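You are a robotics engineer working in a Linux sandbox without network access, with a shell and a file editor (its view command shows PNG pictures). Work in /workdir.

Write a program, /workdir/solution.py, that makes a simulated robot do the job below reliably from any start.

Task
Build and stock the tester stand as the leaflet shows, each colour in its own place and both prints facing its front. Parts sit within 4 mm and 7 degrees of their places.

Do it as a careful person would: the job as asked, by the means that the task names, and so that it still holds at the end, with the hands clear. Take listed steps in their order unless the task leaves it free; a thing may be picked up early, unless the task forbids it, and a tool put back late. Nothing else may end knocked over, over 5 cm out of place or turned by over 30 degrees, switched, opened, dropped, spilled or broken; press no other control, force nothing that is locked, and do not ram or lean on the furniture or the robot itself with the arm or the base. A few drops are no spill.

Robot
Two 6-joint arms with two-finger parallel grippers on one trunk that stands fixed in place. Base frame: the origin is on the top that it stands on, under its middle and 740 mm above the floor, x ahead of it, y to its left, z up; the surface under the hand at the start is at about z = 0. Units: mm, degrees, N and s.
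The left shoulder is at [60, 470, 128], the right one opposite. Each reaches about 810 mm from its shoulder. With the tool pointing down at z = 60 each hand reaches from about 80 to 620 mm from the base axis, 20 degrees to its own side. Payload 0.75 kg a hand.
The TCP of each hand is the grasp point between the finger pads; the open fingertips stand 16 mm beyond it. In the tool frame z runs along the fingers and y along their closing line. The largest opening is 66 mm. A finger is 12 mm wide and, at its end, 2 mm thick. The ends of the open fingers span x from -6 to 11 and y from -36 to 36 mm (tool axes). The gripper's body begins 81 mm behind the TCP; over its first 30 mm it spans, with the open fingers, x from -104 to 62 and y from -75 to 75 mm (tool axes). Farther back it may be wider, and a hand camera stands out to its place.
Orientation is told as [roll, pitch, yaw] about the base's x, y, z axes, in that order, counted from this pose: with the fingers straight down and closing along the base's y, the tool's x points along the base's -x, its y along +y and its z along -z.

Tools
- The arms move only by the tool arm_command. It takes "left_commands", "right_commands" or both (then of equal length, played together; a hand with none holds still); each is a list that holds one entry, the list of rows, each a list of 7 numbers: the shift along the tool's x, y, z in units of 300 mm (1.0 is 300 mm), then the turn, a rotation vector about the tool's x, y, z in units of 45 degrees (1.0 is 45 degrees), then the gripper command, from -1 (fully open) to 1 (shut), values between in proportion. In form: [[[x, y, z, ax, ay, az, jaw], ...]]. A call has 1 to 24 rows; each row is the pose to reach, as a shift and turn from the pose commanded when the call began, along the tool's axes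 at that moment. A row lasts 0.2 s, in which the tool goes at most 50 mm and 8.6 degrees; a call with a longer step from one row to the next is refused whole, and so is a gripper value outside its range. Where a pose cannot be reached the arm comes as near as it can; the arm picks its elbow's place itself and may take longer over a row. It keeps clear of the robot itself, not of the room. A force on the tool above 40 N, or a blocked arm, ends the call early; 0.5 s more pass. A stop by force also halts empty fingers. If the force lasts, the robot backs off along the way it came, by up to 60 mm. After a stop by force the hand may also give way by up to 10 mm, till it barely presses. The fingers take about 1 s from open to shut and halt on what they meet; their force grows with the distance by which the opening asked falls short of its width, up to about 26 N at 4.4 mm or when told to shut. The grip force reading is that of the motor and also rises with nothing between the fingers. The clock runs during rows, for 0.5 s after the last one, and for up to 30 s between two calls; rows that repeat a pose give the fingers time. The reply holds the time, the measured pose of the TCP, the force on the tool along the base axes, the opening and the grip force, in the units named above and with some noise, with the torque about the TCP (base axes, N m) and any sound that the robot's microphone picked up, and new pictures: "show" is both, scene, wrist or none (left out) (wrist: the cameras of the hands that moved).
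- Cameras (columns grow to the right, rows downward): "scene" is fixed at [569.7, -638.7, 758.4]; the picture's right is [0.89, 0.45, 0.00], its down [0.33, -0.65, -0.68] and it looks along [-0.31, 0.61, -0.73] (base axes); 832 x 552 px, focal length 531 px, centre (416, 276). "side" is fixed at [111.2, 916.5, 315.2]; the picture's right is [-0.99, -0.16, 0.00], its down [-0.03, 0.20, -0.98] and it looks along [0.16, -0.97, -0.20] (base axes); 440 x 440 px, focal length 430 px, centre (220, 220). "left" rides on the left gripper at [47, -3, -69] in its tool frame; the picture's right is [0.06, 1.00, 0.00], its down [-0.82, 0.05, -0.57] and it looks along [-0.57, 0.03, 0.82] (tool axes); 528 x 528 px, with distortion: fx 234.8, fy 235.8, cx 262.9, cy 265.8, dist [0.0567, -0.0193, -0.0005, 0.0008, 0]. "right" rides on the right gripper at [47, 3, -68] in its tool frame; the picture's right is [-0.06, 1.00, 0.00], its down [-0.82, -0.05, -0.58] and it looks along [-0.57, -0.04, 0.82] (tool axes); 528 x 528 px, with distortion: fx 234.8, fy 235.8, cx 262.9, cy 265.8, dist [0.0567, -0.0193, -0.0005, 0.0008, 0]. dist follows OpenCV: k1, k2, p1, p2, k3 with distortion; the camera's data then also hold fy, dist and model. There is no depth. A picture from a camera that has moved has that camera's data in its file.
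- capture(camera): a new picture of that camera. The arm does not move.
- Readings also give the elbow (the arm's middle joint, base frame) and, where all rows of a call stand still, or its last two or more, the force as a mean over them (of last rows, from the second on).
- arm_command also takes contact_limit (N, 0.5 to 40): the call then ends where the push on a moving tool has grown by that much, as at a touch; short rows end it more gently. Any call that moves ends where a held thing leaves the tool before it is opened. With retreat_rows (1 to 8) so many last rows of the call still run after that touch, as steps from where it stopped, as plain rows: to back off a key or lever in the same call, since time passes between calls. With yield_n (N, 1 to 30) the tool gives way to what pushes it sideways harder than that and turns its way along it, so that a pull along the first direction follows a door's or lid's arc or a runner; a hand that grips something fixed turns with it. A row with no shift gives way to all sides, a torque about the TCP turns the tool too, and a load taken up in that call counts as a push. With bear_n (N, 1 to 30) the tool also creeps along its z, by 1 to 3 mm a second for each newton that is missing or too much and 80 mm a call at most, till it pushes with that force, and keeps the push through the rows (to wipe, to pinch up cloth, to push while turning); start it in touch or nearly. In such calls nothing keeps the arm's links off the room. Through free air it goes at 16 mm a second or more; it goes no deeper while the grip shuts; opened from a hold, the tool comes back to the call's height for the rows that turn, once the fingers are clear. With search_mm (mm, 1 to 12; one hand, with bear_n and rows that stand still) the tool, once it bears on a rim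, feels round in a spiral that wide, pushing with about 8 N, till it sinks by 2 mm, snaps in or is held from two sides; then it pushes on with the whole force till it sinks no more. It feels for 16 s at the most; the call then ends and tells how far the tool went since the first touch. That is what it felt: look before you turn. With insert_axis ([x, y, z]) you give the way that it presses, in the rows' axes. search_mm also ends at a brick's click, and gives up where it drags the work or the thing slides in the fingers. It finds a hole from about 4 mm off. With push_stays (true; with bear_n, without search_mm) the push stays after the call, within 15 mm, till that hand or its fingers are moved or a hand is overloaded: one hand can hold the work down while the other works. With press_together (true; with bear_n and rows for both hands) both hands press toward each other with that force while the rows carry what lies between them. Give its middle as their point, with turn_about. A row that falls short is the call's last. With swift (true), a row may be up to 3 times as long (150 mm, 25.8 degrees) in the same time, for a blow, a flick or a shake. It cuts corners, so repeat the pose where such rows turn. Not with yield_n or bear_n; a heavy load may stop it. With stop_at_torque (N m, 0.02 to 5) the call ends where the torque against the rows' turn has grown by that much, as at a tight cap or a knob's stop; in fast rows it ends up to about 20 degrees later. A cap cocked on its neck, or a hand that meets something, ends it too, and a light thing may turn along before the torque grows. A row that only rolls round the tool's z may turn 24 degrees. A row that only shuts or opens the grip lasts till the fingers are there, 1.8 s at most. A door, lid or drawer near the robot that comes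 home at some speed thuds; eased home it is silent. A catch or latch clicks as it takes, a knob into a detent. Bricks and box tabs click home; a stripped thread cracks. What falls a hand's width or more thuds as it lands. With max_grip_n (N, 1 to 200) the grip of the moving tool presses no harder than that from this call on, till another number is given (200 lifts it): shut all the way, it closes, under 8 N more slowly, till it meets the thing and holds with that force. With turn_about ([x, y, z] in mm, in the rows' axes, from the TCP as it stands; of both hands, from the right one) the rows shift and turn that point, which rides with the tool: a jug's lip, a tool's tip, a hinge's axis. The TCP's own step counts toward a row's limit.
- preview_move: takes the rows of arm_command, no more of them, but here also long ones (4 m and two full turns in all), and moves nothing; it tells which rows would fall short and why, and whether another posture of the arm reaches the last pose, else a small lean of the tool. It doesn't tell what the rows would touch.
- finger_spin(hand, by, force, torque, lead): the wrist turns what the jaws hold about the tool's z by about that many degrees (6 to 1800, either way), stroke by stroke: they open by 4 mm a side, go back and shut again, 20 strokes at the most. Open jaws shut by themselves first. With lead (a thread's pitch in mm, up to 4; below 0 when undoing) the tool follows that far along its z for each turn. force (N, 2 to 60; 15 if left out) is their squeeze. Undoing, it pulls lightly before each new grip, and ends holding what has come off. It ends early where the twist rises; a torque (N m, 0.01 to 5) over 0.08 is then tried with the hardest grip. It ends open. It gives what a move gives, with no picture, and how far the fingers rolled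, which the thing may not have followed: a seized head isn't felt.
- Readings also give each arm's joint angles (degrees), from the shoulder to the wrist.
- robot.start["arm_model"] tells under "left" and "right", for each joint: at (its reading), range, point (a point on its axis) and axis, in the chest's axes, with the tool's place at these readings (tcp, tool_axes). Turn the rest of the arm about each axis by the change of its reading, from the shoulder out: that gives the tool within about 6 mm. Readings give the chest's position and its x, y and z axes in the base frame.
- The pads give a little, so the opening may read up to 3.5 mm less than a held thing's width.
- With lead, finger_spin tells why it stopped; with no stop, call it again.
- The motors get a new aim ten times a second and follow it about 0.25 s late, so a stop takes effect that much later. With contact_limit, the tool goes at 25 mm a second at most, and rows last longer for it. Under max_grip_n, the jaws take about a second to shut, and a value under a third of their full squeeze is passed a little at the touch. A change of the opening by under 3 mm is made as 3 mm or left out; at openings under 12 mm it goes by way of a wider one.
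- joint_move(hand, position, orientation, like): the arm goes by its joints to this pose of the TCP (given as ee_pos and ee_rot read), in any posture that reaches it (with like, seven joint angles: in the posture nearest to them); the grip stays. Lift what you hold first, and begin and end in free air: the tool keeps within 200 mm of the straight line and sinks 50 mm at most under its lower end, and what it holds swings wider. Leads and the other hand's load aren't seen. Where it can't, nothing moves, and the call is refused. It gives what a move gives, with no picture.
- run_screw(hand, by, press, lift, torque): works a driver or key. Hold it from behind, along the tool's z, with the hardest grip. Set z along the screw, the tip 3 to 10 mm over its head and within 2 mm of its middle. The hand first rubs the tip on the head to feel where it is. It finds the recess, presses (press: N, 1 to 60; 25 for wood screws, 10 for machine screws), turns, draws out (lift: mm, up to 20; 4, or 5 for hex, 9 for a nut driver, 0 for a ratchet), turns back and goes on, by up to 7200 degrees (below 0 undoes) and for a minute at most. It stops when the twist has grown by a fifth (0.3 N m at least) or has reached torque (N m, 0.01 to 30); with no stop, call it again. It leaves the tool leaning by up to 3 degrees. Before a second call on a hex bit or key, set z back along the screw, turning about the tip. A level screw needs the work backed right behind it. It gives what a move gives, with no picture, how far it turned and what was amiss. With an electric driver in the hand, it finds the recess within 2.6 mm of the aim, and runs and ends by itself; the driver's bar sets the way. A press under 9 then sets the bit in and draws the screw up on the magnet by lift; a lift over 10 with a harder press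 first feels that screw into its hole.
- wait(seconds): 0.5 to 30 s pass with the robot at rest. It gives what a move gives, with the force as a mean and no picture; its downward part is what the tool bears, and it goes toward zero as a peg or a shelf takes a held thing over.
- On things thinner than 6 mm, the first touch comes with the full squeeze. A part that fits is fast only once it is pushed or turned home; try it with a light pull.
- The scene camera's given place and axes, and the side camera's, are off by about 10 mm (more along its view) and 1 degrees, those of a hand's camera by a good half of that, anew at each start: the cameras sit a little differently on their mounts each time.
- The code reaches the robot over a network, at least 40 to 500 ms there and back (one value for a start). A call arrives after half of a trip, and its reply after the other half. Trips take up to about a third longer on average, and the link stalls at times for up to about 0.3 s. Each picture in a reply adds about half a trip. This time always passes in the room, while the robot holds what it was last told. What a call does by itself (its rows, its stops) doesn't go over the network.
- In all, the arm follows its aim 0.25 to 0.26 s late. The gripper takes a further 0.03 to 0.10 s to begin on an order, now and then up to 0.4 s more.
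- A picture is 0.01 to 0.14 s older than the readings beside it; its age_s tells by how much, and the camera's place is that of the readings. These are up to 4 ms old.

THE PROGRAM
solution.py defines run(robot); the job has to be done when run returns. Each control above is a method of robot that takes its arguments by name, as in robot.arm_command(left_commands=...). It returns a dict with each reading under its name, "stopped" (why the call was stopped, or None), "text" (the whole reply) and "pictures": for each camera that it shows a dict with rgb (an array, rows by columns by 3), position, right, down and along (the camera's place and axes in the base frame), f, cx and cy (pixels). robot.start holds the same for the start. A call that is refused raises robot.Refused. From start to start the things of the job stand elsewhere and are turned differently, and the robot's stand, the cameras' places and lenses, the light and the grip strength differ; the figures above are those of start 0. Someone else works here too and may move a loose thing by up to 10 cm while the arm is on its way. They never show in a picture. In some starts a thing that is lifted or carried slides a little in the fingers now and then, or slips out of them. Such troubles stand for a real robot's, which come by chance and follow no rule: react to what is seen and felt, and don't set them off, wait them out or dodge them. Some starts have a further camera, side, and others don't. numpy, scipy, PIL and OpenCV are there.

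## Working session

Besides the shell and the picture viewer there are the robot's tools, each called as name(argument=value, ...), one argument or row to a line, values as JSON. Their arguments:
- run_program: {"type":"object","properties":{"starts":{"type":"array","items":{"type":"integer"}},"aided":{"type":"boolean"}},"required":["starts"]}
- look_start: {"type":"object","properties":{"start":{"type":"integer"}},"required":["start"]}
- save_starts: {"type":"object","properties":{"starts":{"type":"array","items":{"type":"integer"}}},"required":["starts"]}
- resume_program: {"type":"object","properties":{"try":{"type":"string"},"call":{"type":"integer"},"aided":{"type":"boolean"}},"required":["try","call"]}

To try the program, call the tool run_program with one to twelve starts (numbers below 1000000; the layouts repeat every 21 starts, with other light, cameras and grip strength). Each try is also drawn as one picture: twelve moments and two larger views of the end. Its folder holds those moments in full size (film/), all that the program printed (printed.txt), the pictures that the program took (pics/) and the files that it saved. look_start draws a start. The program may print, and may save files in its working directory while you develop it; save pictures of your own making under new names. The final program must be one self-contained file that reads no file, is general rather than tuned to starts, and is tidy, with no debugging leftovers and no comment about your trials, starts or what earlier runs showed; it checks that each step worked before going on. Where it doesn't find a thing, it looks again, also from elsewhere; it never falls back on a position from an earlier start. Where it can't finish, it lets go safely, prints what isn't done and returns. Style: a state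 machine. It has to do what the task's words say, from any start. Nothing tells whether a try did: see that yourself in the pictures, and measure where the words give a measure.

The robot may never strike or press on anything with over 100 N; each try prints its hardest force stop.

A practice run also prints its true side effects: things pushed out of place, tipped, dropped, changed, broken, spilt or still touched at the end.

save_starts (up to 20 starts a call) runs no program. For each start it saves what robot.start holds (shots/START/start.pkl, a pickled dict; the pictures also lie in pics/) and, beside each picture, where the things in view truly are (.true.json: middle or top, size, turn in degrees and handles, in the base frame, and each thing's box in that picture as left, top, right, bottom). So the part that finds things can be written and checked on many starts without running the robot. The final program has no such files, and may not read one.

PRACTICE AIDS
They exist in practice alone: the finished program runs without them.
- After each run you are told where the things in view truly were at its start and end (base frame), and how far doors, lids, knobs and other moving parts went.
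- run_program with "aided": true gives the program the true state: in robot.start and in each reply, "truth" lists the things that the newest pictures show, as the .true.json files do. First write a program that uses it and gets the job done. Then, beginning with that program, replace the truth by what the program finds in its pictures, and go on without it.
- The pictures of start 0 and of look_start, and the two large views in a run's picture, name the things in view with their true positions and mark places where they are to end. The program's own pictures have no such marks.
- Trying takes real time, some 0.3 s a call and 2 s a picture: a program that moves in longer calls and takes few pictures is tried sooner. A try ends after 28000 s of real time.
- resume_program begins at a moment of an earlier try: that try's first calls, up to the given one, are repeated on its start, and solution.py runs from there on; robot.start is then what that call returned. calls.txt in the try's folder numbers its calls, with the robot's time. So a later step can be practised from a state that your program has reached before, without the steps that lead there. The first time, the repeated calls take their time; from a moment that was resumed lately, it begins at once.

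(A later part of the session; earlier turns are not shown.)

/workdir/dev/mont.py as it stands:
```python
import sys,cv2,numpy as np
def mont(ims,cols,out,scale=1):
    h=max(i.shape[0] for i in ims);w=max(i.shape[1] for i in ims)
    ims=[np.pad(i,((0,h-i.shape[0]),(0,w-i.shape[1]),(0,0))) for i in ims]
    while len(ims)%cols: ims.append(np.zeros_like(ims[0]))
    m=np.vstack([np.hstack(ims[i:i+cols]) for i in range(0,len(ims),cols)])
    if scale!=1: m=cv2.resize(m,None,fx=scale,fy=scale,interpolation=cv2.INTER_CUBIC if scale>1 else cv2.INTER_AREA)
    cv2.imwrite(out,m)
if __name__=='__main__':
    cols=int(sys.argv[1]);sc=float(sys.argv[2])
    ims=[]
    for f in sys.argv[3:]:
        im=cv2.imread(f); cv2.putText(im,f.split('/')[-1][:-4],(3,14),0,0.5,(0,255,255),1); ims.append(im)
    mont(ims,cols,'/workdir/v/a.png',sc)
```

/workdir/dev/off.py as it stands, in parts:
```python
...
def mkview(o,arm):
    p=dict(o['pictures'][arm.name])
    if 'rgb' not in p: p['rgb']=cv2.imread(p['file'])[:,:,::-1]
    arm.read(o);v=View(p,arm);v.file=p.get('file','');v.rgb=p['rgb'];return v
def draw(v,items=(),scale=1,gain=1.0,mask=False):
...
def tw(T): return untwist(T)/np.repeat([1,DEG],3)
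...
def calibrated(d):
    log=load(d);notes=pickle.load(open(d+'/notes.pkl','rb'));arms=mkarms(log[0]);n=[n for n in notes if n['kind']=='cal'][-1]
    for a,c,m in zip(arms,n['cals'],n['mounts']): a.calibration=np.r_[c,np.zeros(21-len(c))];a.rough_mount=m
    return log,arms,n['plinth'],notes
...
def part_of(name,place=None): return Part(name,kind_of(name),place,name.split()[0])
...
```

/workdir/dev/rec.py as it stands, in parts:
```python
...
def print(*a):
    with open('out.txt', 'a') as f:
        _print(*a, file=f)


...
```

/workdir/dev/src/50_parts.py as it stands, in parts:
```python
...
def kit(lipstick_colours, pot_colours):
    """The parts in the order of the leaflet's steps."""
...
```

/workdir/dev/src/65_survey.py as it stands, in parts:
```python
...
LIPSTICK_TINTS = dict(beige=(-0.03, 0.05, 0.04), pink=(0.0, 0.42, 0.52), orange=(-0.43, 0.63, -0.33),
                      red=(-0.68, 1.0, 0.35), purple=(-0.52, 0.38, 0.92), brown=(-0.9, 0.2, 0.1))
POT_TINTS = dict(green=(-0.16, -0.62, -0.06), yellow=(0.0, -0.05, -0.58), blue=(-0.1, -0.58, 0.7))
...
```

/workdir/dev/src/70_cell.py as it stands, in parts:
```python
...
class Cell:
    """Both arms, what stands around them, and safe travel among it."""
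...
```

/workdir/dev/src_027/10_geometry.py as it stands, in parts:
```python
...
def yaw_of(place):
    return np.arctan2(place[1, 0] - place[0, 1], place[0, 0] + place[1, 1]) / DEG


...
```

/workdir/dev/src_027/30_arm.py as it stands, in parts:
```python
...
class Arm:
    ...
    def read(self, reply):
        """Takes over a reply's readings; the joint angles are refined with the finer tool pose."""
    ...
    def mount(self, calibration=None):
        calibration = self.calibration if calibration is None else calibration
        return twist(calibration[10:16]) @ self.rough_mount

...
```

```bash
cd /workdir && cat > dev/t_s127.py <<'E'
exec(open('/workdir/dev/off.py').read())
d=sys.argv[1]
log,arms,pl,notes=calibrated(d)
ims=[]
ns=[n for n in notes if n['kind'] in('over','plinth')]
for i,n in enumerate(ns):
    if n['kind']=='over' and n['name']=='front strip':
        m=ns[i+1]
        a=arms[n['arm']=='right'];v=mkview(log[n['at']],a)
        p=part_of('front strip')
        items=[(p.edges,n['fit'],a.mount())]
        if m['kind']=='plinth': items.append((plinth_edges,m['fit']))
        print(n['at'],v.file,tw(n['grip']@n['fit']))
        ims.append(draw(v,items,2)[200:900,150:900])
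mont(ims[:4],2,'/tmp/a.png');mont(ims[4:8],2,'/tmp/b.png')
E
python dev/t_s127.py runs/032_start127; cat dev/src/60_find.py
```

```text
452 runs/032_start127/pics/505_left.png [ 0.18  0.27  0.24  0.81 -0.29 -0.28]
455 runs/032_start127/pics/508_left.png [-0.05  0.25 -0.26 -0.01 -0.    0.1 ]
466 runs/032_start127/pics/519_left.png [ 1.07  0.36  7.83  0.4  -5.61  0.01]
469 runs/032_start127/pics/522_left.png [-0.06  0.15  0.22 -0.37 -0.26  0.26]
481 runs/032_start127/pics/535_left.png [ 0.51  0.01 -0.42  0.25 -1.   -0.09]
485 runs/032_start127/pics/539_left.png [ 1.27  0.31  8.67 -0.   -8.17  0.35]
496 runs/032_start127/pics/550_left.png [ 0.8  -0.27 -3.56 -0.02 -2.98 -0.23]
499 runs/032_start127/pics/553_left.png [ 1.36 -0.23  2.55  0.07 -4.86 -0.25]
516 runs/032_start127/pics/571_left.png [ 1.1   0.15  1.82  0.58 -3.52 -0.09]
519 runs/032_start127/pics/574_left.png [ 0.56  0.08  6.16 -0.29 -3.26  0.22]

# ---------------------------------------------------------------- finding things

def best_placements(evidence, grid, inside, yaws, count):
    """Slides a shape over a map of evidence for and against it; `inside` weighs points of the shape's frame."""
    cell = grid[0, 1, 0] - grid[0, 0, 0]
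    reach = int(160 / cell) * cell
    around = ground_grid((-reach, reach + 1), (-reach, reach + 1), 0, cell)
    scores = np.array([cv2.filter2D(evidence.astype(np.float32), -1, inside(apply(turn(z=-yaw), around)).astype(np.float32),
                                    borderType=cv2.BORDER_CONSTANT) for yaw in yaws])
    found = []
    for _ in range(count):
        k, row, column = np.unravel_index(scores.argmax(), scores.shape)
        found.append(planar(*grid[row, column, :2], yaws[k]))
        near = abs((yaws - yaws[k] + 90) % 180 - 90) < 25
        scores[near[:, None, None] & (norm(grid - grid[row, column]) < 35)] = -np.inf
    return found


def rectangle(width, depth, border):
    def inside(points):
        excess = np.maximum(abs(points[..., 0]) - width / 2, abs(points[..., 1]) - depth / 2)
        return np.where(excess < 0, 1.0, np.where(excess < border, -1.0, 0.0))
    return inside


def leeway(camera, place, mm, degrees, slack):
    """The covariance of a thing that stands on the table, seen by a camera whose own pose is a little off."""
    level = moved(spread((mm, mm, 0.01), (0.01, 0.01, degrees)), pose(place[:3, :3].T))
    return level + moved(spread(*slack), inv(place) @ camera)


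def find_plinth(view, occluders=()):
    """Searches the whole view for the plinth, though the hand may be tilted well off its reading."""
    grid = ground_grid((20, 560), (-280, 320), PLINTH_TOP, 4)
    wrist = apply(view.arm.tool(view.q), (0, 0, -view.arm.chain.hand))
    for roll, pitch in sorted(itertools.product((0, -5, 5, -10, 10), repeat=2), key=norm)[:13]:
        camera = shift(*wrist) @ turn(roll, pitch) @ shift(*-wrist) @ view.camera
        colours, valid = view.colours_at(grid, camera)
        ratio = (colours + 2) / view.table
        evidence = np.clip(np.minimum(np.log(ratio[..., 2] / ratio[..., 0]) - 0.25, ratio[..., 1] - 0.7) * 8, -1, 1) * valid
        matches = []
        for guess in best_placements(evidence, grid, rectangle(232, 154, 20), np.arange(0, 180, 5), 2):
            covariance = leeway(camera, guess, 15, 6, (10, 5))
            rough = match_edges(view, camera, plinth_outline, guess, covariance, (30, 20, 14, 9, 6), occluders).place
            for flip in (turn(), turn(z=180)):
                matches.append(match_edges(view, camera, plinth_edges, guess @ flip, moved(covariance, flip),
                                           (10, 7, 5, 3, 2, 2), occluders, start=rough @ flip))
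        best = max(matches, key=lambda match: match.support * min(match.count, 250))
        if best.support > 0.88 and best.count > 150:
            best.place = view.camera @ inv(camera) @ best.place
            return best
    return None


def find_in_hand(view, arm, has_touched):
    """How the held part sits in the hand. It may have slid down; if it has touched something, also up or round the pads."""
    part, mount = arm.held, arm.mount()

    def fit(slide, pivot):
        grip = shift(z=slide) @ arm.grip @ shift(*PINCH) @ turn(y=pivot) @ shift(*-PINCH)
        covariance = (moved(spread((0.7, 0.15, 0.7), (0.5, 1.5 if has_touched else 0.5, 0.4)), grip @ shift(*PINCH))
                      + moved(spread(0.15, 0.1), grip @ mount) + spread((0, 0, 1), 0))
        return match_edges(view, mount, part.edges, inv(grip), covariance, (4, 3, 2))

    def merit(match):
        pads = arm.grip @ shift(*PINCH)
        rise = (apply(arm.grip @ match.place, pads[:3, 3]) - pads[:3, 3])[2]
        pivot = norm(untwist(arm.grip @ match.place)[3:]) / DEG
        return match.clarity - 0.004 * (abs(rise) + pivot) - (0 if has_touched else 0.03 * max(rise - 2, 0))

    steps = itertools.product((0, -3, 3, 6, 9, 12), part.kind.pivots if has_touched else (0,))
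    return max(itertools.starmap(fit, steps), key=merit)


def calibrate(arms, sightings, plinth):
    """Finds the arms' joint errors, their cameras' mounts and the plinth's place from views of the plinth.

    A sighting is a view, the plinth's pose in its camera's frame and the covariance of that pose.
    Returns the plinth's place and how badly each sighting fits, in standard deviations.
    """
    size = len(Arm.CALIBRATION_SPREAD)
    groups = []
    for index, arm in enumerate(arms):
        own = [k for k, sighting in enumerate(sightings) if sighting[0].arm is arm]
        if own:
            seen = np.array([sightings[k][1] for k in own])
            noise = [sightings[k][2] + moved(spread(0.25, 0.05), inv(sightings[k][1])) for k in own]
            groups.append((index, own, np.array([sightings[k][0].q for k in own]), seen, inv(np.linalg.cholesky(noise))))

    def misses(unknowns):
        result = np.zeros((len(sightings), 6))
        for index, own, q, seen, whiten in groups:
            calibration = unknowns[index * size:(index + 1) * size] * Arm.CALIBRATION_SPREAD
            cameras = arms[index].tool(q, calibration) @ arms[index].mount(calibration)
            result[own] = (whiten @ untwist(inv(cameras @ seen) @ planar(*unknowns[-3:]))[..., None])[..., 0]
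        return result

    def residuals(unknowns):
        result = misses(unknowns)
        return np.r_[(result / (1 + (result ** 2).mean(1, keepdims=True) / 4) ** 0.25).ravel(), unknowns[:-3]]

    first = np.r_[np.concatenate([arm.calibration / Arm.CALIBRATION_SPREAD for arm in arms]), plinth[:2, 3], yaw_of(plinth)]
    unknowns = least_squares(residuals, first, method="lm").x
    for index, arm in enumerate(arms):
        arm.calibration = unknowns[index * size:(index + 1) * size] * Arm.CALIBRATION_SPREAD
    return planar(*unknowns[-3:]), norm(misses(unknowns)) / np.sqrt(6)
```

View /tmp/a.png

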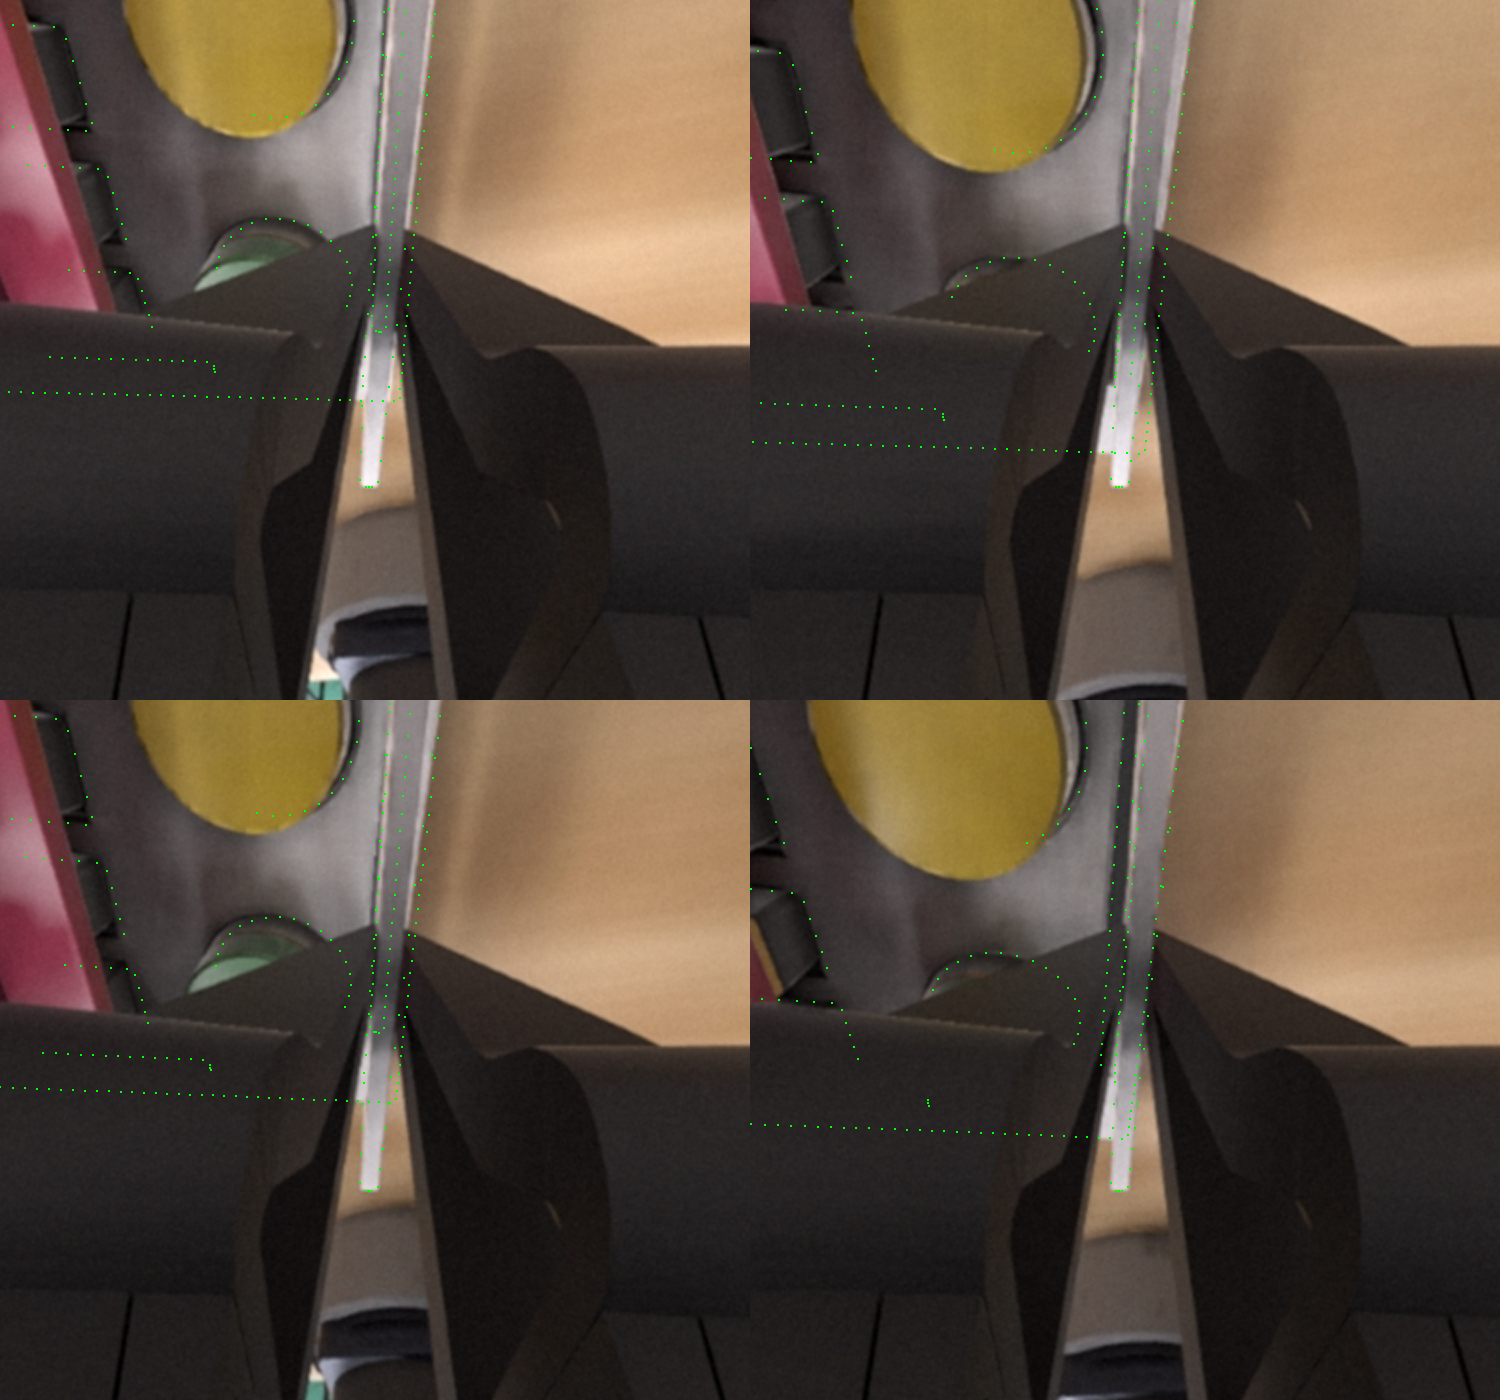

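```bash
cd /workdir && cat dev/src/40_view.py | sed -n 1,269p
```

```text
# ---------------------------------------------------------------- pictures

# One finger in the tool frame, its y counted from the pad: the corners of its blade and of its root.
FINGER_PIECES = (np.array([(8.9, -0.4, 14), (8.9, 2.3, 14), (-1.4, 0, 15.1), (-25, 6.2, -49), (-24, 7, -57),
                           (-18.7, 7.7, -60), (19.5, 5.9, -39.5), (20, 27.5, -43)]),
                 np.array([(26, 5.2, -45), (26, 45, -45), (28, 5.2, -55), (21, 6, -61), (21, 45, -61),
                           (-18.7, 7.7, -60), (-18.7, 7.7, -81), (-18.7, 45, -81)]))


TINT_AXES = np.array([[1 / 3, 1, 0], [1 / 3, -1, -1], [1 / 3, 0, 1]])


def camera_pose(picture):
    left, _, right = np.linalg.svd(np.array([picture["right"], picture["down"], picture["along"]]).T)
    return pose(left @ right, picture["position"])


class View:
    """A hand camera's picture with the readings that belong to it."""

    def __init__(self, picture, arm):
        self.arm, self.q, self.gap = arm, arm.q, arm.gap
        self.image = cv2.GaussianBlur(picture["rgb"].astype(np.float32), (0, 0), 0.8)
        self.focal = np.array([picture["f"], picture.get("fy", picture["f"])])
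        self.centre = np.array([picture["cx"], picture["cy"]])
        self.distortion = picture.get("dist", np.zeros(5))
        self.mask_fingers()

    @property
    def camera(self):
        return self.arm.tool(self.q) @ self.arm.mount()

    def mask_fingers(self, margin=3):
        mask = np.zeros(self.image.shape[:2], np.uint8)
        for side, corners in itertools.product((-1, 1), FINGER_PIECES):
            points = np.linspace(corners[:, None], corners[None], 7).reshape(-1, 3)
            points = apply(inv(self.arm.mount()), (points + [0, self.gap / 2, 0]) * [1, side, 1])
            cv2.fillConvexPoly(mask, cv2.convexHull(self.project(points, 6).round().astype(np.int32)), 1)
        self.usable = 1 - cv2.dilate(mask, np.ones((2 * margin + 1,) * 2, np.uint8))

    def project(self, points, widest=2.6):
        """Pixels of points in the camera's frame."""
        flat = points[..., :2] / np.maximum(points[..., 2:], 1e-3)
        flat = flat * np.minimum(1, widest / (norm(flat)[..., None] + 1e-9))
        x, y = flat[..., 0], flat[..., 1]
        k1, k2, p1, p2, k3 = self.distortion
        r = np.minimum(x * x + y * y, 2.8)
        gain = 1 + r * (k1 + r * (k2 + r * k3))
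        bent = np.stack([x * gain + 2 * p1 * x * y + p2 * (r + 2 * x * x),
                         y * gain + p1 * (r + 2 * y * y) + 2 * p2 * x * y], -1)
        return bent * self.focal + self.centre

    def sample(self, pixels):
        """The colours at these pixels, and whether they are in the picture and clear of the fingers."""
        flat = pixels.reshape(-1, 2).astype(np.float32)
        grid = np.concatenate([flat, np.zeros((-len(flat) % 256, 2), np.float32)]).reshape(-1, 256, 2)
        colours = cv2.remap(self.image, grid, None, cv2.INTER_LINEAR, borderMode=cv2.BORDER_REPLICATE)
        valid = cv2.remap(self.usable, grid, None, cv2.INTER_NEAREST)
        return (colours.reshape(-1, 3)[:len(flat)].reshape(pixels.shape[:-1] + (3,)),
                valid.reshape(-1)[:len(flat)].reshape(pixels.shape[:-1]) > 0)

    def colours_at(self, points, camera=None):
        """The colours at points of the base frame."""
        return self.sample(self.project(apply(inv(self.camera if camera is None else camera), points)))

    def table(self):
        """The colour of the wooden top in this picture."""
        colours, valid = self.colours_at(ground_grid((0, 560), (-520, 420), 0, 8))
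        red, green, blue = np.moveaxis(colours + 1, -1, 0)
        wooden = valid & (red > 1.05 * green) & (green > 1.15 * blue) & (red < 1.6 * green) & (green > 40)
        return np.median(colours[wooden], 0) if wooden.sum() > 20 else np.array([160.0, 128.0, 90.0])

    def tints_at(self, points, occluders=()):
        """Lightness, redness and blueness against the table at these points, and which of them are in sight."""
        camera = self.camera
        colours, valid = self.colours_at(points, camera)
        valid[valid] = in_sight(camera[:3, 3], points[valid], occluders)
        return np.log((colours + 4) / (self.table + 4)) @ TINT_AXES, valid


# ---------------------------------------------------------------- edge models
# An edge sample is a row: point, tangent, the way into the surface, colour contrast, weight.

WHITE, RED, BLUISH = (0.0, 0.2, 0.8), (0.7, -0.7, 0.0), (-0.8, 0.0, 0.8)
DARK, BRIGHT, ANY = (-0.4, -0.4, -0.2), (0.2, 0.4, 0.4), (0.0, 0.0, 0.0)


def line_edge(start, end, inward, contrast, weight=1.0, step=4.0, margin=2.0):
    start, end = np.array(start, float), np.array(end, float)
    length = norm(end - start)
    tangent = (end - start) / length
    margin = min(margin, length / 3)
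    along = np.linspace(margin, length - margin, max(3, int(length / step)))[:, None]
    return np.hstack([start + along * tangent, np.tile(np.r_[tangent, inward, contrast, weight], (len(along), 1))])


def rim_edges(x, y, width, depth, z, contrast, weight=1.0, is_hole=True, step=4.0):
    """The rim of a level rectangle."""
    corners = [(-1, -1), (1, -1), (1, 1), (-1, 1)]
    points = [(x + a * width / 2, y + b * depth / 2, z) for a, b in corners]
    outward = np.array([(0, -1, 0), (1, 0, 0), (0, 1, 0), (-1, 0, 0)]) * (1 if is_hole else -1)
    return np.vstack([line_edge(points[i], points[(i + 1) % 4], outward[i], contrast, weight, step) for i in range(4)])


def circle_edges(x, y, radius, z, contrast, weight=1.0, is_hole=True, count=32):
    angles = np.arange(count) * 2 * np.pi / count
    radial = np.stack([np.cos(angles), np.sin(angles), 0 * angles], 1)
    return np.hstack([[x, y, z] + radius * radial, np.cross(UP, radial), radial * (1 if is_hole else -1),
                      np.tile(np.r_[contrast, weight], (count, 1))])


def box_edges(solid, eye, contrast, bevel=0.0, creases=0.0, step=4.0, is_glossy=False):
    """The outline of a box as the eye sees it, and with a weight of their own the edges inside it.

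    A glossy face mirrors the room when it is seen aslant, so its outline counts less then.
    """
    local, half, edges = solid.local(eye), solid.half - bevel, []
    for axis in range(3):
        first, second = (axis + 1) % 3, (axis + 2) % 3
        for a, b in itertools.product((-1, 1), repeat=2):
            normals = np.eye(3)[[first, second]] * [[a], [b]]
            middle, along = normals.sum(0) * half, np.eye(3)[axis]
            facing = normals @ (local - middle) / norm(local - middle)
            if facing.max() <= 0 or (facing.min() > 0 and not creases):
                continue
            if facing.min() > 0:
                outward = normals.sum(0) / np.sqrt(2)
                style = (-normals[facing.argmin()], ANY, creases)
            else:
                outward = np.cross(along, local - middle)
                outward *= np.sign(outward @ normals.sum(0)) / norm(outward)
                style = (-outward, contrast, np.clip(2.5 * facing.max(), 0.3, 1) if is_glossy else 1.0)
            middle = middle + bevel * outward
            edges.append(line_edge(middle - along * half[axis], middle + along * half[axis], *style, step=step))
    return placed_edges(np.vstack(edges), solid.place)


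def placed_edges(edges, place):
    result = edges.copy()
    result[:, :3] = apply(place, edges[:, :3])
    for column in (3, 6):
        result[:, column:column + 3] = edges[:, column:column + 3] @ place[:3, :3].T
    return result


def without_contrast(edges):
    return edges * np.r_[np.ones(9), ANY, 1]


def wall_slant(edges, eye):
    """For rim edges: how far the wall under them is turned toward the eye, as a tangent."""
    sight = eye - edges[:, :3]
    return -(sight * edges[:, 6:9]).sum(1) / sight[:, 2]


class Match:
    """A model's pose that fits a picture, how sure it is, the share of its edges that were found and how clearly."""

    def __init__(self, place, covariance, support=0.0, count=0, clarity=0.0):
        self.place, self.covariance, self.support, self.count, self.clarity = place, covariance, support, count, clarity


def project_edges(view, relative, edges):
    """Where the edge samples lie in the picture, their normals there, and the pixels to a mm along them."""
    pixels = view.project(apply(relative, edges[:, :3]))
    along = view.project(apply(relative, edges[:, :3] + edges[:, 3:6] * 0.5)) - pixels
    inward = view.project(apply(relative, edges[:, :3] + edges[:, 6:9] * 0.5)) - pixels
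    normals = along[:, ::-1] * [-1, 1] / (norm(along)[:, None] + 1e-9)
    return pixels, normals * np.where((normals * inward).sum(1) < 0, -1, 1)[:, None], 2 * norm(along)


def edge_strength(steps, contrast):
    """How much colour steps look like the expected contrast; without one, any step counts."""
    return np.where(contrast.any(-1), (steps * contrast).sum(-1), norm(steps) * 0.6)


def search_edges(view, pixels, normals, contrast, reach):
    """The offset and the strength of the best edge along each normal, and whether it was in view."""
    stride = 0.5 if reach < 8 else 1.0
    offsets = np.arange(-reach - 1.5, reach + 1.51, stride)
    colours, valid = view.sample(pixels[:, None] + offsets[:, None] * normals[:, None])
    strength = edge_strength(colours[:, 2:] - colours[:, :-2], contrast[:, None]) / (2 * stride)
    strength = np.where(valid[:, 2:] & valid[:, :-2], strength, 0)
    offsets = offsets[2:-2]
    before, middle, after = strength[:, :-2], strength[:, 1:-1], strength[:, 2:]
    peaks = (middle >= before) & (middle > after) & (middle > 0) & valid[:, :-4] & valid[:, 4:]
    best = np.argmax(peaks * np.sqrt(abs(middle)) * np.exp(-0.5 * (offsets / reach) ** 2), 1)
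    a, b, c, is_peak = (values[np.arange(len(best)), best] for values in (before, middle, after, peaks))
    fine = np.clip((a - c) / (2 * (a - 2 * b + c) - 1e-9), -1, 1)
    centre = len(offsets) // 2 + 2
    return offsets[best] + fine * stride, b * is_peak, valid[:, centre - 3:centre + 4].all(1)


def visible_edges(model, camera, place, occluders):
    edges = model(apply(inv(place), camera[:3, 3]))
    points = apply(place, edges[:, :3])
    return edges[(apply(inv(camera), points)[:, 2] > 15) & in_sight(camera[:3, 3], points, occluders)]


class EdgeFinds:
    """The edges that one view shows near where a model's edges are expected."""

    def __init__(self, view, camera, edges, place, reach):
        self.view, self.to_camera, self.points = view, inv(camera), edges[:, :3]
        pixels, self.normals, scale = project_edges(view, self.to_camera @ place, edges)
        offsets, self.strength, self.in_view = search_edges(view, pixels, self.normals, edges[:, 9:12], reach)
        self.targets = pixels + offsets[:, None] * self.normals
        self.worth = edges[:, 12] * self.in_view * np.clip(scale, 0.3, 3)

    def system(self, place):
        """How the model's edges move along their normals with its pose and, last, by how much they miss the finds."""
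        relative = self.to_camera @ place
        points = apply(relative, self.points)
        pixels = self.view.project(points)
        pulls = np.stack([((self.view.project(points + 0.01 * axis) - pixels) * self.normals).sum(1) / 0.01
                          for axis in relative[:3, :3].T], 1)
        return np.column_stack([pulls, np.cross(self.points, pulls), ((self.targets - pixels) * self.normals).sum(1)])


def match_in_views(sights, model, guess, covariance, reaches, occluders=(), start=None):
    """Fits the model's pose to the edges in the views, each given with its camera's pose.

    The covariance, in the model's frame, holds the pose to the guess.
    """
    place, prior = guess if start is None else start, inv(covariance)
    for reach in reaches:
        visible = [(view, camera, visible_edges(model, camera, place, occluders)) for view, camera in sights]
        finds = [EdgeFinds(*sight, place, reach) for sight in visible if len(sight[2]) >= 6]
        if not finds:
            return Match(place, covariance)
        worth, strength = np.concatenate([(found.worth, found.strength) for found in finds], 1)
        trust = worth * np.clip((strength - 1.2) / 3, 0, 1) / 0.8 ** 2
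        for _ in range(4):
            rows = np.vstack([found.system(place) for found in finds])
            system, misses = rows[:, :6], rows[:, 6]
            weights = trust / (1 + (misses / max(0.5, reach / 5)) ** 2) / max(1, reach / 4)
            information = prior + system.T @ (system * weights[:, None])
            pull = system.T @ (weights * misses) - prior @ untwist(inv(guess) @ place)
            place = place @ twist(np.linalg.solve(information, pull))
    shares = worth / max(worth.sum(), 1e-9)
    return Match(place, inv(information), shares @ ((strength > 2) & (abs(misses) < 1.2)),
                 sum(found.in_view.sum() for found in finds), shares @ (strength / (strength + 3) * np.exp(-0.5 * misses ** 2)))


def match_edges(view, camera, model, guess, covariance, reaches, occluders=(), start=None):
    return match_in_views([(view, camera)], model, guess, covariance, reaches, occluders, start)


def finger_edges(gap):
    lines = (((8.8, -0.45, 14), (-1.4, 0, 15.1), (0, 0, -1), 1.5), ((-1.4, 0, 15.1), (-22.4, 5.8, -42), (1, 0, 0), 2),
             ((8.9, 2.3, 13.9), (16.5, 19.6, -25), (-1, -1, 0), 2))
    return np.vstack([line_edge(*(np.array([start, end, inward]) + np.outer([1, 1, 0], [0, gap / 2, 0])) * [1, side, 1],
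                                DARK, step=step) for side in (-1, 1) for start, end, inward, step in lines])


def find_mount(view):
    """Where the camera truly sits on the hand, from the outline of the fingers; None if they do not show well."""
    view.usable[:] = 1
    edges, tool = finger_edges(view.gap), inv(view.arm.rough_mount)
    normals = project_edges(view, tool, edges)[1]
    shifts = np.stack(np.meshgrid(np.arange(-16, 17, 1.5), np.arange(-16, 17, 1.5), np.arange(-28, 29, 2)), -1).reshape(-1, 3)
    pixels = view.project(apply(tool, edges[::3, :3]) + shifts[:, None])
    outside, inside = (np.log(view.sample(pixels + way * normals[::3])[0].sum(-1) + 30) for way in (-4, 4))
    start = shift(*shifts[np.clip(outside - inside, -0.3, 0.6).mean(1).argmax()]) @ tool
    match = match_edges(view, np.eye(4), lambda eye: edges, tool, moved(spread((6, 6, 12), 0.6), inv(tool)),
                        (10, 7, 5, 3, 2, 2), start=start)
    return inv(match.place) if match.support > 0.75 else None
```

```bash
cd /workdir && cat > dev/t_s127b.py <<'E'
exec(open('/workdir/dev/off.py').read())
d=sys.argv[1]
log,arms,pl,notes=calibrated(d)
c=Cell(types.SimpleNamespace(start=log[0]));c.parts=kit(list(LIPSTICK_TINTS),list(POT_TINTS))
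for p in c.parts[:-1]: p.socket=p.seat
ims=[]
ns=[n for n in notes if n['kind'] in('over','plinth')]
for i,n in enumerate(ns):
    if n['kind']=='over' and n['name']=='front strip':
        m=ns[i+1]
        a=arms[n['arm']=='right'];v=mkview(log[n['at']],a)
        print(n['at'],m['guess'][:3,3],yaw_of(m['guess']),'->',m['fit'][:3,3],yaw_of(m['fit']))
        ims+=[draw(v,[(c.stand_edges,m[k])],2,1.3)[0:700,0:750] for k in('guess','fit')]
mont(ims[:4],2,'/tmp/a.png');mont(ims[4:8],2,'/tmp/b.png')
E
python dev/t_s127b.py runs/032_start127; grep -h -A2 "== front strip" runs/0{24,27,32}*/out.txt | grep == | awk '{print $4,$8,$9,$10,$11,$12}' | sort | uniq -c
```

```text
452 [277.68  39.44   0.  ] -12.928020037487915 -> [275.26  39.66   0.85] -11.34138894979536
455 [275.26  39.66   0.  ] -11.34138894979536 -> [275.04  39.56   0.52] -10.879057004028322
466 [275.04  39.56   0.  ] -10.87905700402832 -> [275.    39.7    0.99] -10.712210214277892
469 [275.   39.7   0. ] -10.71221021427789 -> [275.97  39.68   0.37] -12.017537402319215
481 [275.97  39.68   0.  ] -12.017537402319215 -> [275.34  39.39  -1.6 ] -12.261576795264137
485 [275.34  39.39   0.  ] -12.261576795264135 -> [275.59  39.36  -1.58] -12.491300994836424
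496 [275.59  39.36   0.  ] -12.491300994836424 -> [275.38  38.38  -1.79] -12.24420663527817
499 [275.38  38.38   0.  ] -12.244206635278172 -> [275.47  38.67  -1.38] -12.18316516201352
516 [275.47  38.67   0.  ] -12.183165162013518 -> [273.4   36.78  -1.54] -11.318414224434415
519 [273.4   36.78   0.  ] -11.318414224434415 -> [272.74  37.58  -2.54] -11.70877889015546
     11 left 0 [-34. 0. 22.] seat
     16 left 0 [34. 0. 22.] seat
      4 left 10 [-34. 0. 22.] seat
      3 left 10 [34. 0. 22.] seat
```

View /tmp/a.png

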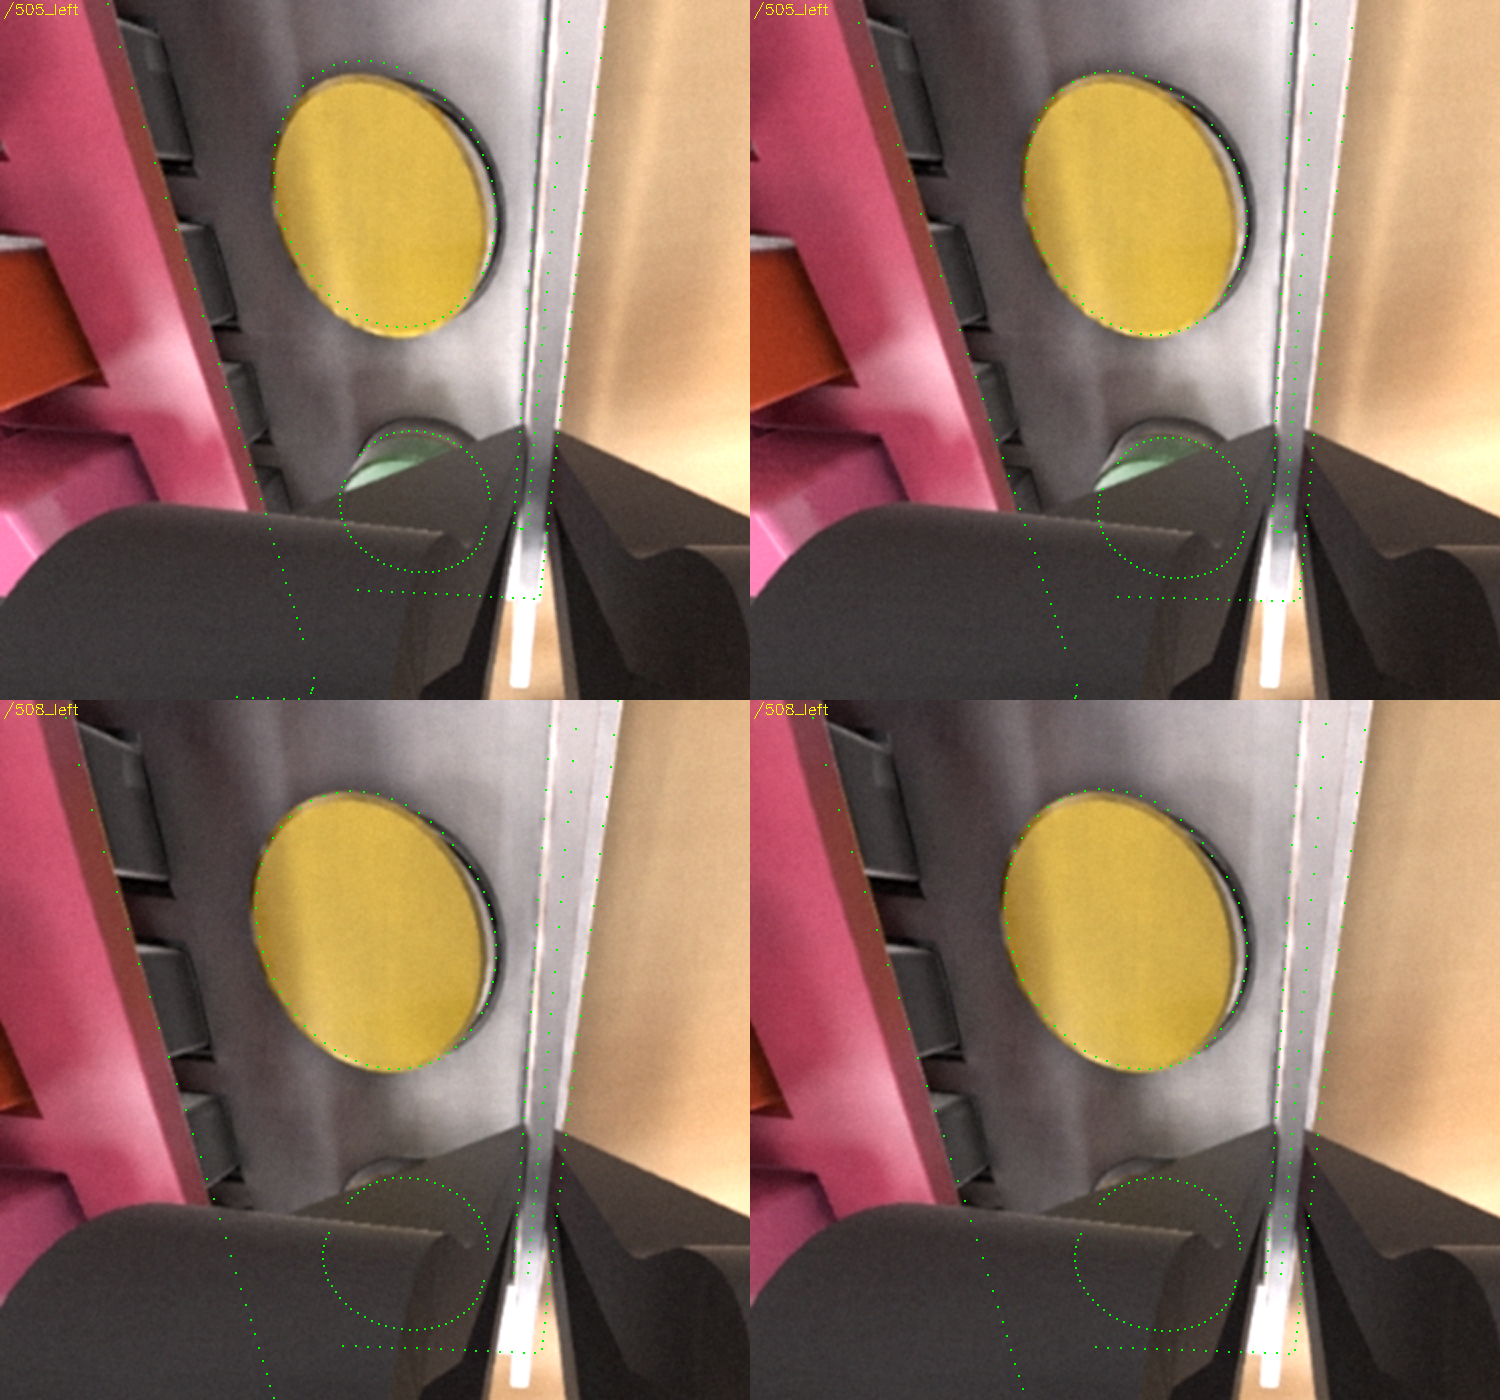

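```bash
cd /workdir && for d in runs/0{24,27,32}_*; do echo -n "${d#runs/} "; awk '/== front strip/{f=1} f&&/ plinth/&&n<2{gsub(/[\[\]]/," ");printf "| %5.1f %5.1f %5.2f c%s n%s ",$2,$3,$7,$8,$9;n++} f&&/ sink/{s++; if(s==1) k=NF-1; if (s==1) last=$NF} END{print " sinks",s,k,last}' $d/out.txt; done; echo; for d in runs/0{27,32}_*; do echo -n "${d#runs/} "; awk '/== header/{f=1} /== front/{f=0} f&&/ plinth/&&n<2{gsub(/[\[\]]/," ");printf "| %5.1f %5.1f %5.2f c%s n%s ",$2,$3,$7,$8,$9;n++} f&&/ sink/{s++; if(s==1) k=NF-1; if (s==1) last=$NF} END{print " sinks",s,k,last}' $d/out.txt; done
```

```text
024_start100 |  -1.1  -0.3  0.39 c0.63 n115 |  -0.1  -0.0  0.04 c0.59 n103  sinks 1 5 -0.2(-0.2,-0.1)
024_start101 |   0.4   0.3 -0.11 c0.63 n153 |  -0.0  -0.1 -0.02 c0.62 n138  sinks 1 5 -0.2(0.5,0.7)
024_start102 |  -0.3   0.3  0.16 c0.64 n114 |  -0.1  -0.2  0.12 c0.57 n112  sinks 1 6 0.1(1.0,0.5)
024_start103  sinks   
024_start104 |  -0.1   0.2  0.11 c0.52 n133 |  -0.2  -0.1 -0.01 c0.45 n126  sinks 2 5 -0.3(1.3,0.2)
024_start105 |   0.5  -0.6  0.13 c0.51 n122 |  -0.2  -0.1 -0.20 c0.54 n117  sinks 1 5 0.7(-0.9,0.8)
024_start106 |  -2.2   0.1  1.34 c0.49 n105 |  -1.0   1.4 -0.15 c0.49 n83  sinks 1 5 1.8(0.7,-2.0)
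024_start107 |  -1.2   0.5 -0.37 c0.59 n140 |   0.2   0.3  0.53 c0.58 n132  sinks 1 5 -0.7(0.7,0.3)
024_start108 |   0.5   0.1 -0.59 c0.58 n135 |  -0.3  -0.4 -0.22 c0.57 n117  sinks 1 5 1.2(2.8,-0.9)
024_start109 |   0.0  -0.7 -0.83 c0.47 n117 |  -0.3  -0.3  0.01 c0.49 n118  sinks 1 6 1.3(-0.3,-0.4)
024_start110  sinks   
024_start111 |  -0.9   0.5  0.32 c0.35 n113 |   0.0   0.0  0.00 cbe nfound  sinks 1 6 -4.1(0.7,0.1)
027_start112 |   0.1  -0.6 -0.70 c0.50 n128 |   0.4   1.0 -1.13 c0.45 n127  sinks 1 5 0.0(-0.1,-1.6)
027_start113 |  -0.4  -0.4 -0.11 c0.60 n121 |   0.0   0.1  0.04 c0.56 n120  sinks 1 5 -0.7(0.8,-0.3)
027_start114 |   0.4  -0.0 -0.43 c0.53 n107 |   0.1  -0.4  0.15 c0.45 n104  sinks 1 5 -0.3(0.3,-0.8)
027_start115 |   0.4  -0.5  0.04 c0.59 n116 |  -0.2   0.2  0.03 c0.57 n93  sinks 1 5 -0.6(3.1,1.0)
027_start116 |   1.5   0.0 -0.44 c0.63 n89 |   0.0  -0.2 -0.05 c0.55 n84  sinks 1 5 -3.1(0.4,-1.0)
027_start117 |   1.0  -1.1  0.04 c0.52 n108 |   0.4   0.1 -0.97 c0.46 n103  sinks 1 6 1.2(0.4,-0.1)
027_start118 |   0.1  -0.1  0.17 c0.48 n119 |   0.0  -0.1  0.17 c0.47 n103  sinks 1 5 -0.0(0.2,0.4)
027_start119  sinks   
027_start120 |  -0.2  -0.3 -0.04 c0.70 n128 |   0.0   0.1 -0.01 c0.68 n111  sinks 1 5 -2.9(1.7,0.6)
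027_start121 |  -0.6  -0.6  0.85 c0.55 n119 |  -0.3   0.9  0.77 c0.51 n97  sinks 2 4 12.7(-2.9,0.8)
027_start122 |   0.7  -0.9  0.20 c0.56 n116 |  -0.5   0.1 -0.09 c0.53 n101  sinks 1 5 -3.0(1.9,0.3)
027_start123 |  -0.5  -0.5  0.16 c0.60 n118 |  -0.4  -0.1  0.29 c0.53 n102  sinks 1 4 0.2(1.3,-0.1)
032_start124 |  -0.1   0.1 -0.05 c0.64 n94 |   0.1   0.4 -0.14 c0.59 n78  sinks 1 4 0.3(-2.4,-0.9)
032_start125 |  -1.6   0.4  0.86 c0.35 n121 |  -0.6  -0.5  0.23 c0.49 n132  sinks 1 5 -3.5(-0.2,0.5)
032_start126 |  -0.2   1.2 -0.08 c0.64 n89 |   0.4  -0.1 -0.25 c0.61 n85  sinks 1 5 -0.8(1.0,0.7)
032_start127 |  -2.4  -0.3  1.59 c0.46 n91 |  -0.2  -0.1  0.46 c0.47 n79  sinks 4 4 14.4(3.9,-1.8)
032_start128 |   0.7  -0.6 -0.05 c0.52 n130 |  -0.2  -0.2  0.08 c0.49 n112  sinks 1 9 2.9(4.3,1.6)
032_start129 |  -0.6  -0.9  0.00 c0.62 n119 |  -0.0   1.4  0.80 c0.56 n97  sinks 1 5 0.7(-0.0,-1.0)
032_start130 |  -0.4   0.2 -0.37 c0.61 n115 |  -0.1   0.1  0.15 c0.53 n118  sinks 1 5 0.2(-0.3,-0.9)
032_start131 |  -0.6   0.1  0.02 c0.61 n129 |   0.0  -0.1 -0.06 c0.55 n117  sinks 1 5 0.1(-0.4,-0.1)
032_start132 |  -0.6  -0.2  0.25 c0.51 n129 |   0.3  -0.4 -0.22 c0.49 n121  sinks 1 5 0.3(0.2,0.5)
032_start133 |  -1.6   0.1 -0.11 c0.55 n120 |   0.8   1.4 -1.06 c0.54 n96  sinks 1 5 0.5(-0.1,-1.0)
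032_start134 |  -0.8  -0.8  0.39 c0.54 n134 |  -0.2   0.8  0.43 c0.48 n124  sinks 1 5 -0.4(0.5,-0.7)
032_start135 |  -0.8   1.0  0.21 c0.47 n112 |   0.8  -0.1  0.01 c0.49 n108  sinks 1 5 -1.2(-1.7,-0.2)

027_start112 |   1.6  -1.4 -0.10 c0.79 n306 |  -0.3   0.2 -0.02 c0.78 n270  sinks 1 5 2.0(-1.4,0.9)
027_start113 |  -0.0  -0.7  0.26 c0.79 n296 |   0.3  -0.1 -0.05 c0.79 n270  sinks 1 5 1.7(0.9,-1.4)
027_start114 |  -0.4  -0.2  0.14 c0.74 n336 |   0.5   0.2 -0.02 c0.74 n284  sinks 1 5 -1.1(0.7,-1.6)
027_start115 |  -1.5   0.6 -0.12 c0.71 n268 |  -0.0   0.2  0.02 c0.72 n260  sinks 1 5 2.1(1.1,1.7)
027_start116 |   0.0   0.8 -0.27 c0.78 n244 |   0.2  -0.0  0.01 c0.76 n206  sinks 1 5 -0.4(-0.9,-1.7)
027_start117 |   1.4   0.9  0.08 c0.77 n292 |   0.1  -0.1  0.03 c0.77 n235  sinks 1 5 1.3(0.8,-2.5)
027_start118 |   0.0   0.3 -0.09 c0.65 n265 |   0.3   0.0  0.06 c0.65 n247  sinks 1 5 2.2(1.0,1.0)
027_start119  sinks   
027_start120 |  -0.6  -0.1 -0.09 c0.74 n353 |  -0.3   0.3  0.17 c0.75 n323  sinks 1 6 1.2(1.1,0.2)
027_start121 |  -0.1   0.1 -0.19 c0.74 n295 |   0.0  -0.2  0.10 c0.75 n258  sinks 1 9 2.7(3.4,3.8)
027_start122 |  -1.6   0.0 -0.15 c0.60 n280 |  -0.0  -0.5 -0.14 c0.61 n293  sinks 1 9 4.2(3.8,5.4)
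027_start123 |  -0.7  -0.2 -0.38 c0.67 n261 |  -0.0   0.0  0.03 c0.68 n246  sinks 2 4 24.9(10.3,1.4)
032_start124 |  -0.1   0.4 -0.11 c0.76 n299 |  -0.1  -0.0 -0.10 c0.77 n260  sinks 1 6 -0.4(-2.4,-0.7)
032_start125 |  -1.0   0.8 -0.33 c0.69 n354 |   0.1  -0.1  0.05 c0.70 n322  sinks 1 5 1.9(1.6,0.8)
032_start126 |   0.4   2.5 -0.42 c0.79 n245 |  -0.5   0.3 -0.13 c0.76 n206  sinks 1 5 1.2(-1.2,2.1)
032_start127 |   1.2  -0.2 -0.29 c0.75 n262 |   0.3  -0.2 -0.03 c0.75 n234  sinks 1 6 -2.2(-0.2,-1.3)
032_start128 |  -2.5   0.3 -0.26 c0.66 n319 |  -0.0   0.2  0.14 c0.67 n306  sinks 1 5 1.9(1.2,0.9)
032_start129 |   0.2  -0.3 -0.18 c0.76 n253 |   0.2  -0.2 -0.04 c0.75 n225  sinks 1 5 1.2(1.1,-0.5)
032_start130 |   0.2  -0.1  0.06 c0.75 n291 |   0.2   0.1 -0.01 c0.75 n261  sinks 1 5 0.0(-1.8,-1.5)
032_start131 |  -0.6   0.9  0.02 c0.72 n271 |  -0.3  -0.1 -0.03 c0.74 n265  sinks 1 6 0.7(0.7,0.5)
032_start132 |  -1.2   0.5 -0.11 c0.69 n274 |   0.4  -0.2  0.19 c0.73 n224  sinks 1 5 1.4(1.2,1.7)
032_start133 |   1.4  -0.6 -0.17 c0.78 n277 |   0.2   0.1 -0.11 c0.79 n233  sinks 1 9 3.0(-8.3,2.1)
032_start134 |   0.8  -0.6  0.15 c0.78 n360 |  -0.3   0.1  0.09 c0.77 n271  sinks 1 9 3.6(3.7,-4.3)
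032_start135 |   0.1  -0.2  0.06 c0.69 n343 |   0.2   0.3 -0.14 c0.70 n308  sinks 1 5 -1.5(0.2,-3.6)
```

```bash
cd /workdir && grep -B8 -A14 "find stand" runs/032_start125/out.txt | cut -c1-170
```

```text
 seated [ 0.25  0.13 -0.37 -0.43 -0.02  0.33] 0.71 85
== front strip left cost 1.4 tilt 0 [-34.   0.  22.] seat call 474
 pre [0.67 0.9  0.19 0.03] 0.77 60
 pre [-0.09  0.25  0.33  0.04] 0.76 60
 pre [-0.24  0.02 -1.15  0.08] 0.69 60
 grasp gap 3.0 [ 0.4   0.79 -0.17]
 hand [ 0.09  0.03 -3.02 -0.41 -0.23  0.04] 0.62 26 gap 3.0
 plinth [-1.64  0.38  2.01 -0.22  0.5   0.86] 0.35 121
find stand: no free way for the left arm
 hand [ 0.01 -0.1  -0.29 -0.35 -0.16 -0.11] 0.64 26 gap 3.0
 plinth [-0.61 -0.52  0.09 -0.31  0.18  0.23] 0.49 132
 hand [-0.15 -0.09 -1.73 -0.57 -0.01 -0.15] 0.68 26 gap 3.0
 plinth [ 0.04  0.19 -0.02 -0.26 -0.05  0.08] 0.50 136
 hover 5 calls [ 2.09  1.13 17.79  0.46 -0.63 -0.09] mouth [4.31 0.  ]
 sink 9.0(3.2,-0.0) 9.5(-0.9,-0.5) 3.4(-1.5,0.1) -2.9(-0.5,-0.5) -3.5(-0.2,0.5)
 plinth [-0.45 -0.54  0.56  0.16  0.38  0.23] 0.63 302
 seated [ 0.08  0.21 -0.37 -0.09  0.03  0.02] 0.82 62
 plinth [ 0.41  0.72  0.31 -0.02  0.46 -0.28] 0.52 362
 seated [ 0.04  0.28  0.28 -0.68  0.26  0.44] 0.71 47
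 plinth [ 0.02  0.07  0.29 -0.04  0.47 -0.02] 0.52 363
 plinth [-0.3  -0.16  0.24 -0.14  0.16  0.54] 0.50 324
 seated [-0.16 -0.07 -0.66 -0.39 -0.23  0.2 ] 0.64 49
 plinth [ 0.29  0.17  0.29 -0.03  0.47 -0.52] 0.52 363
```

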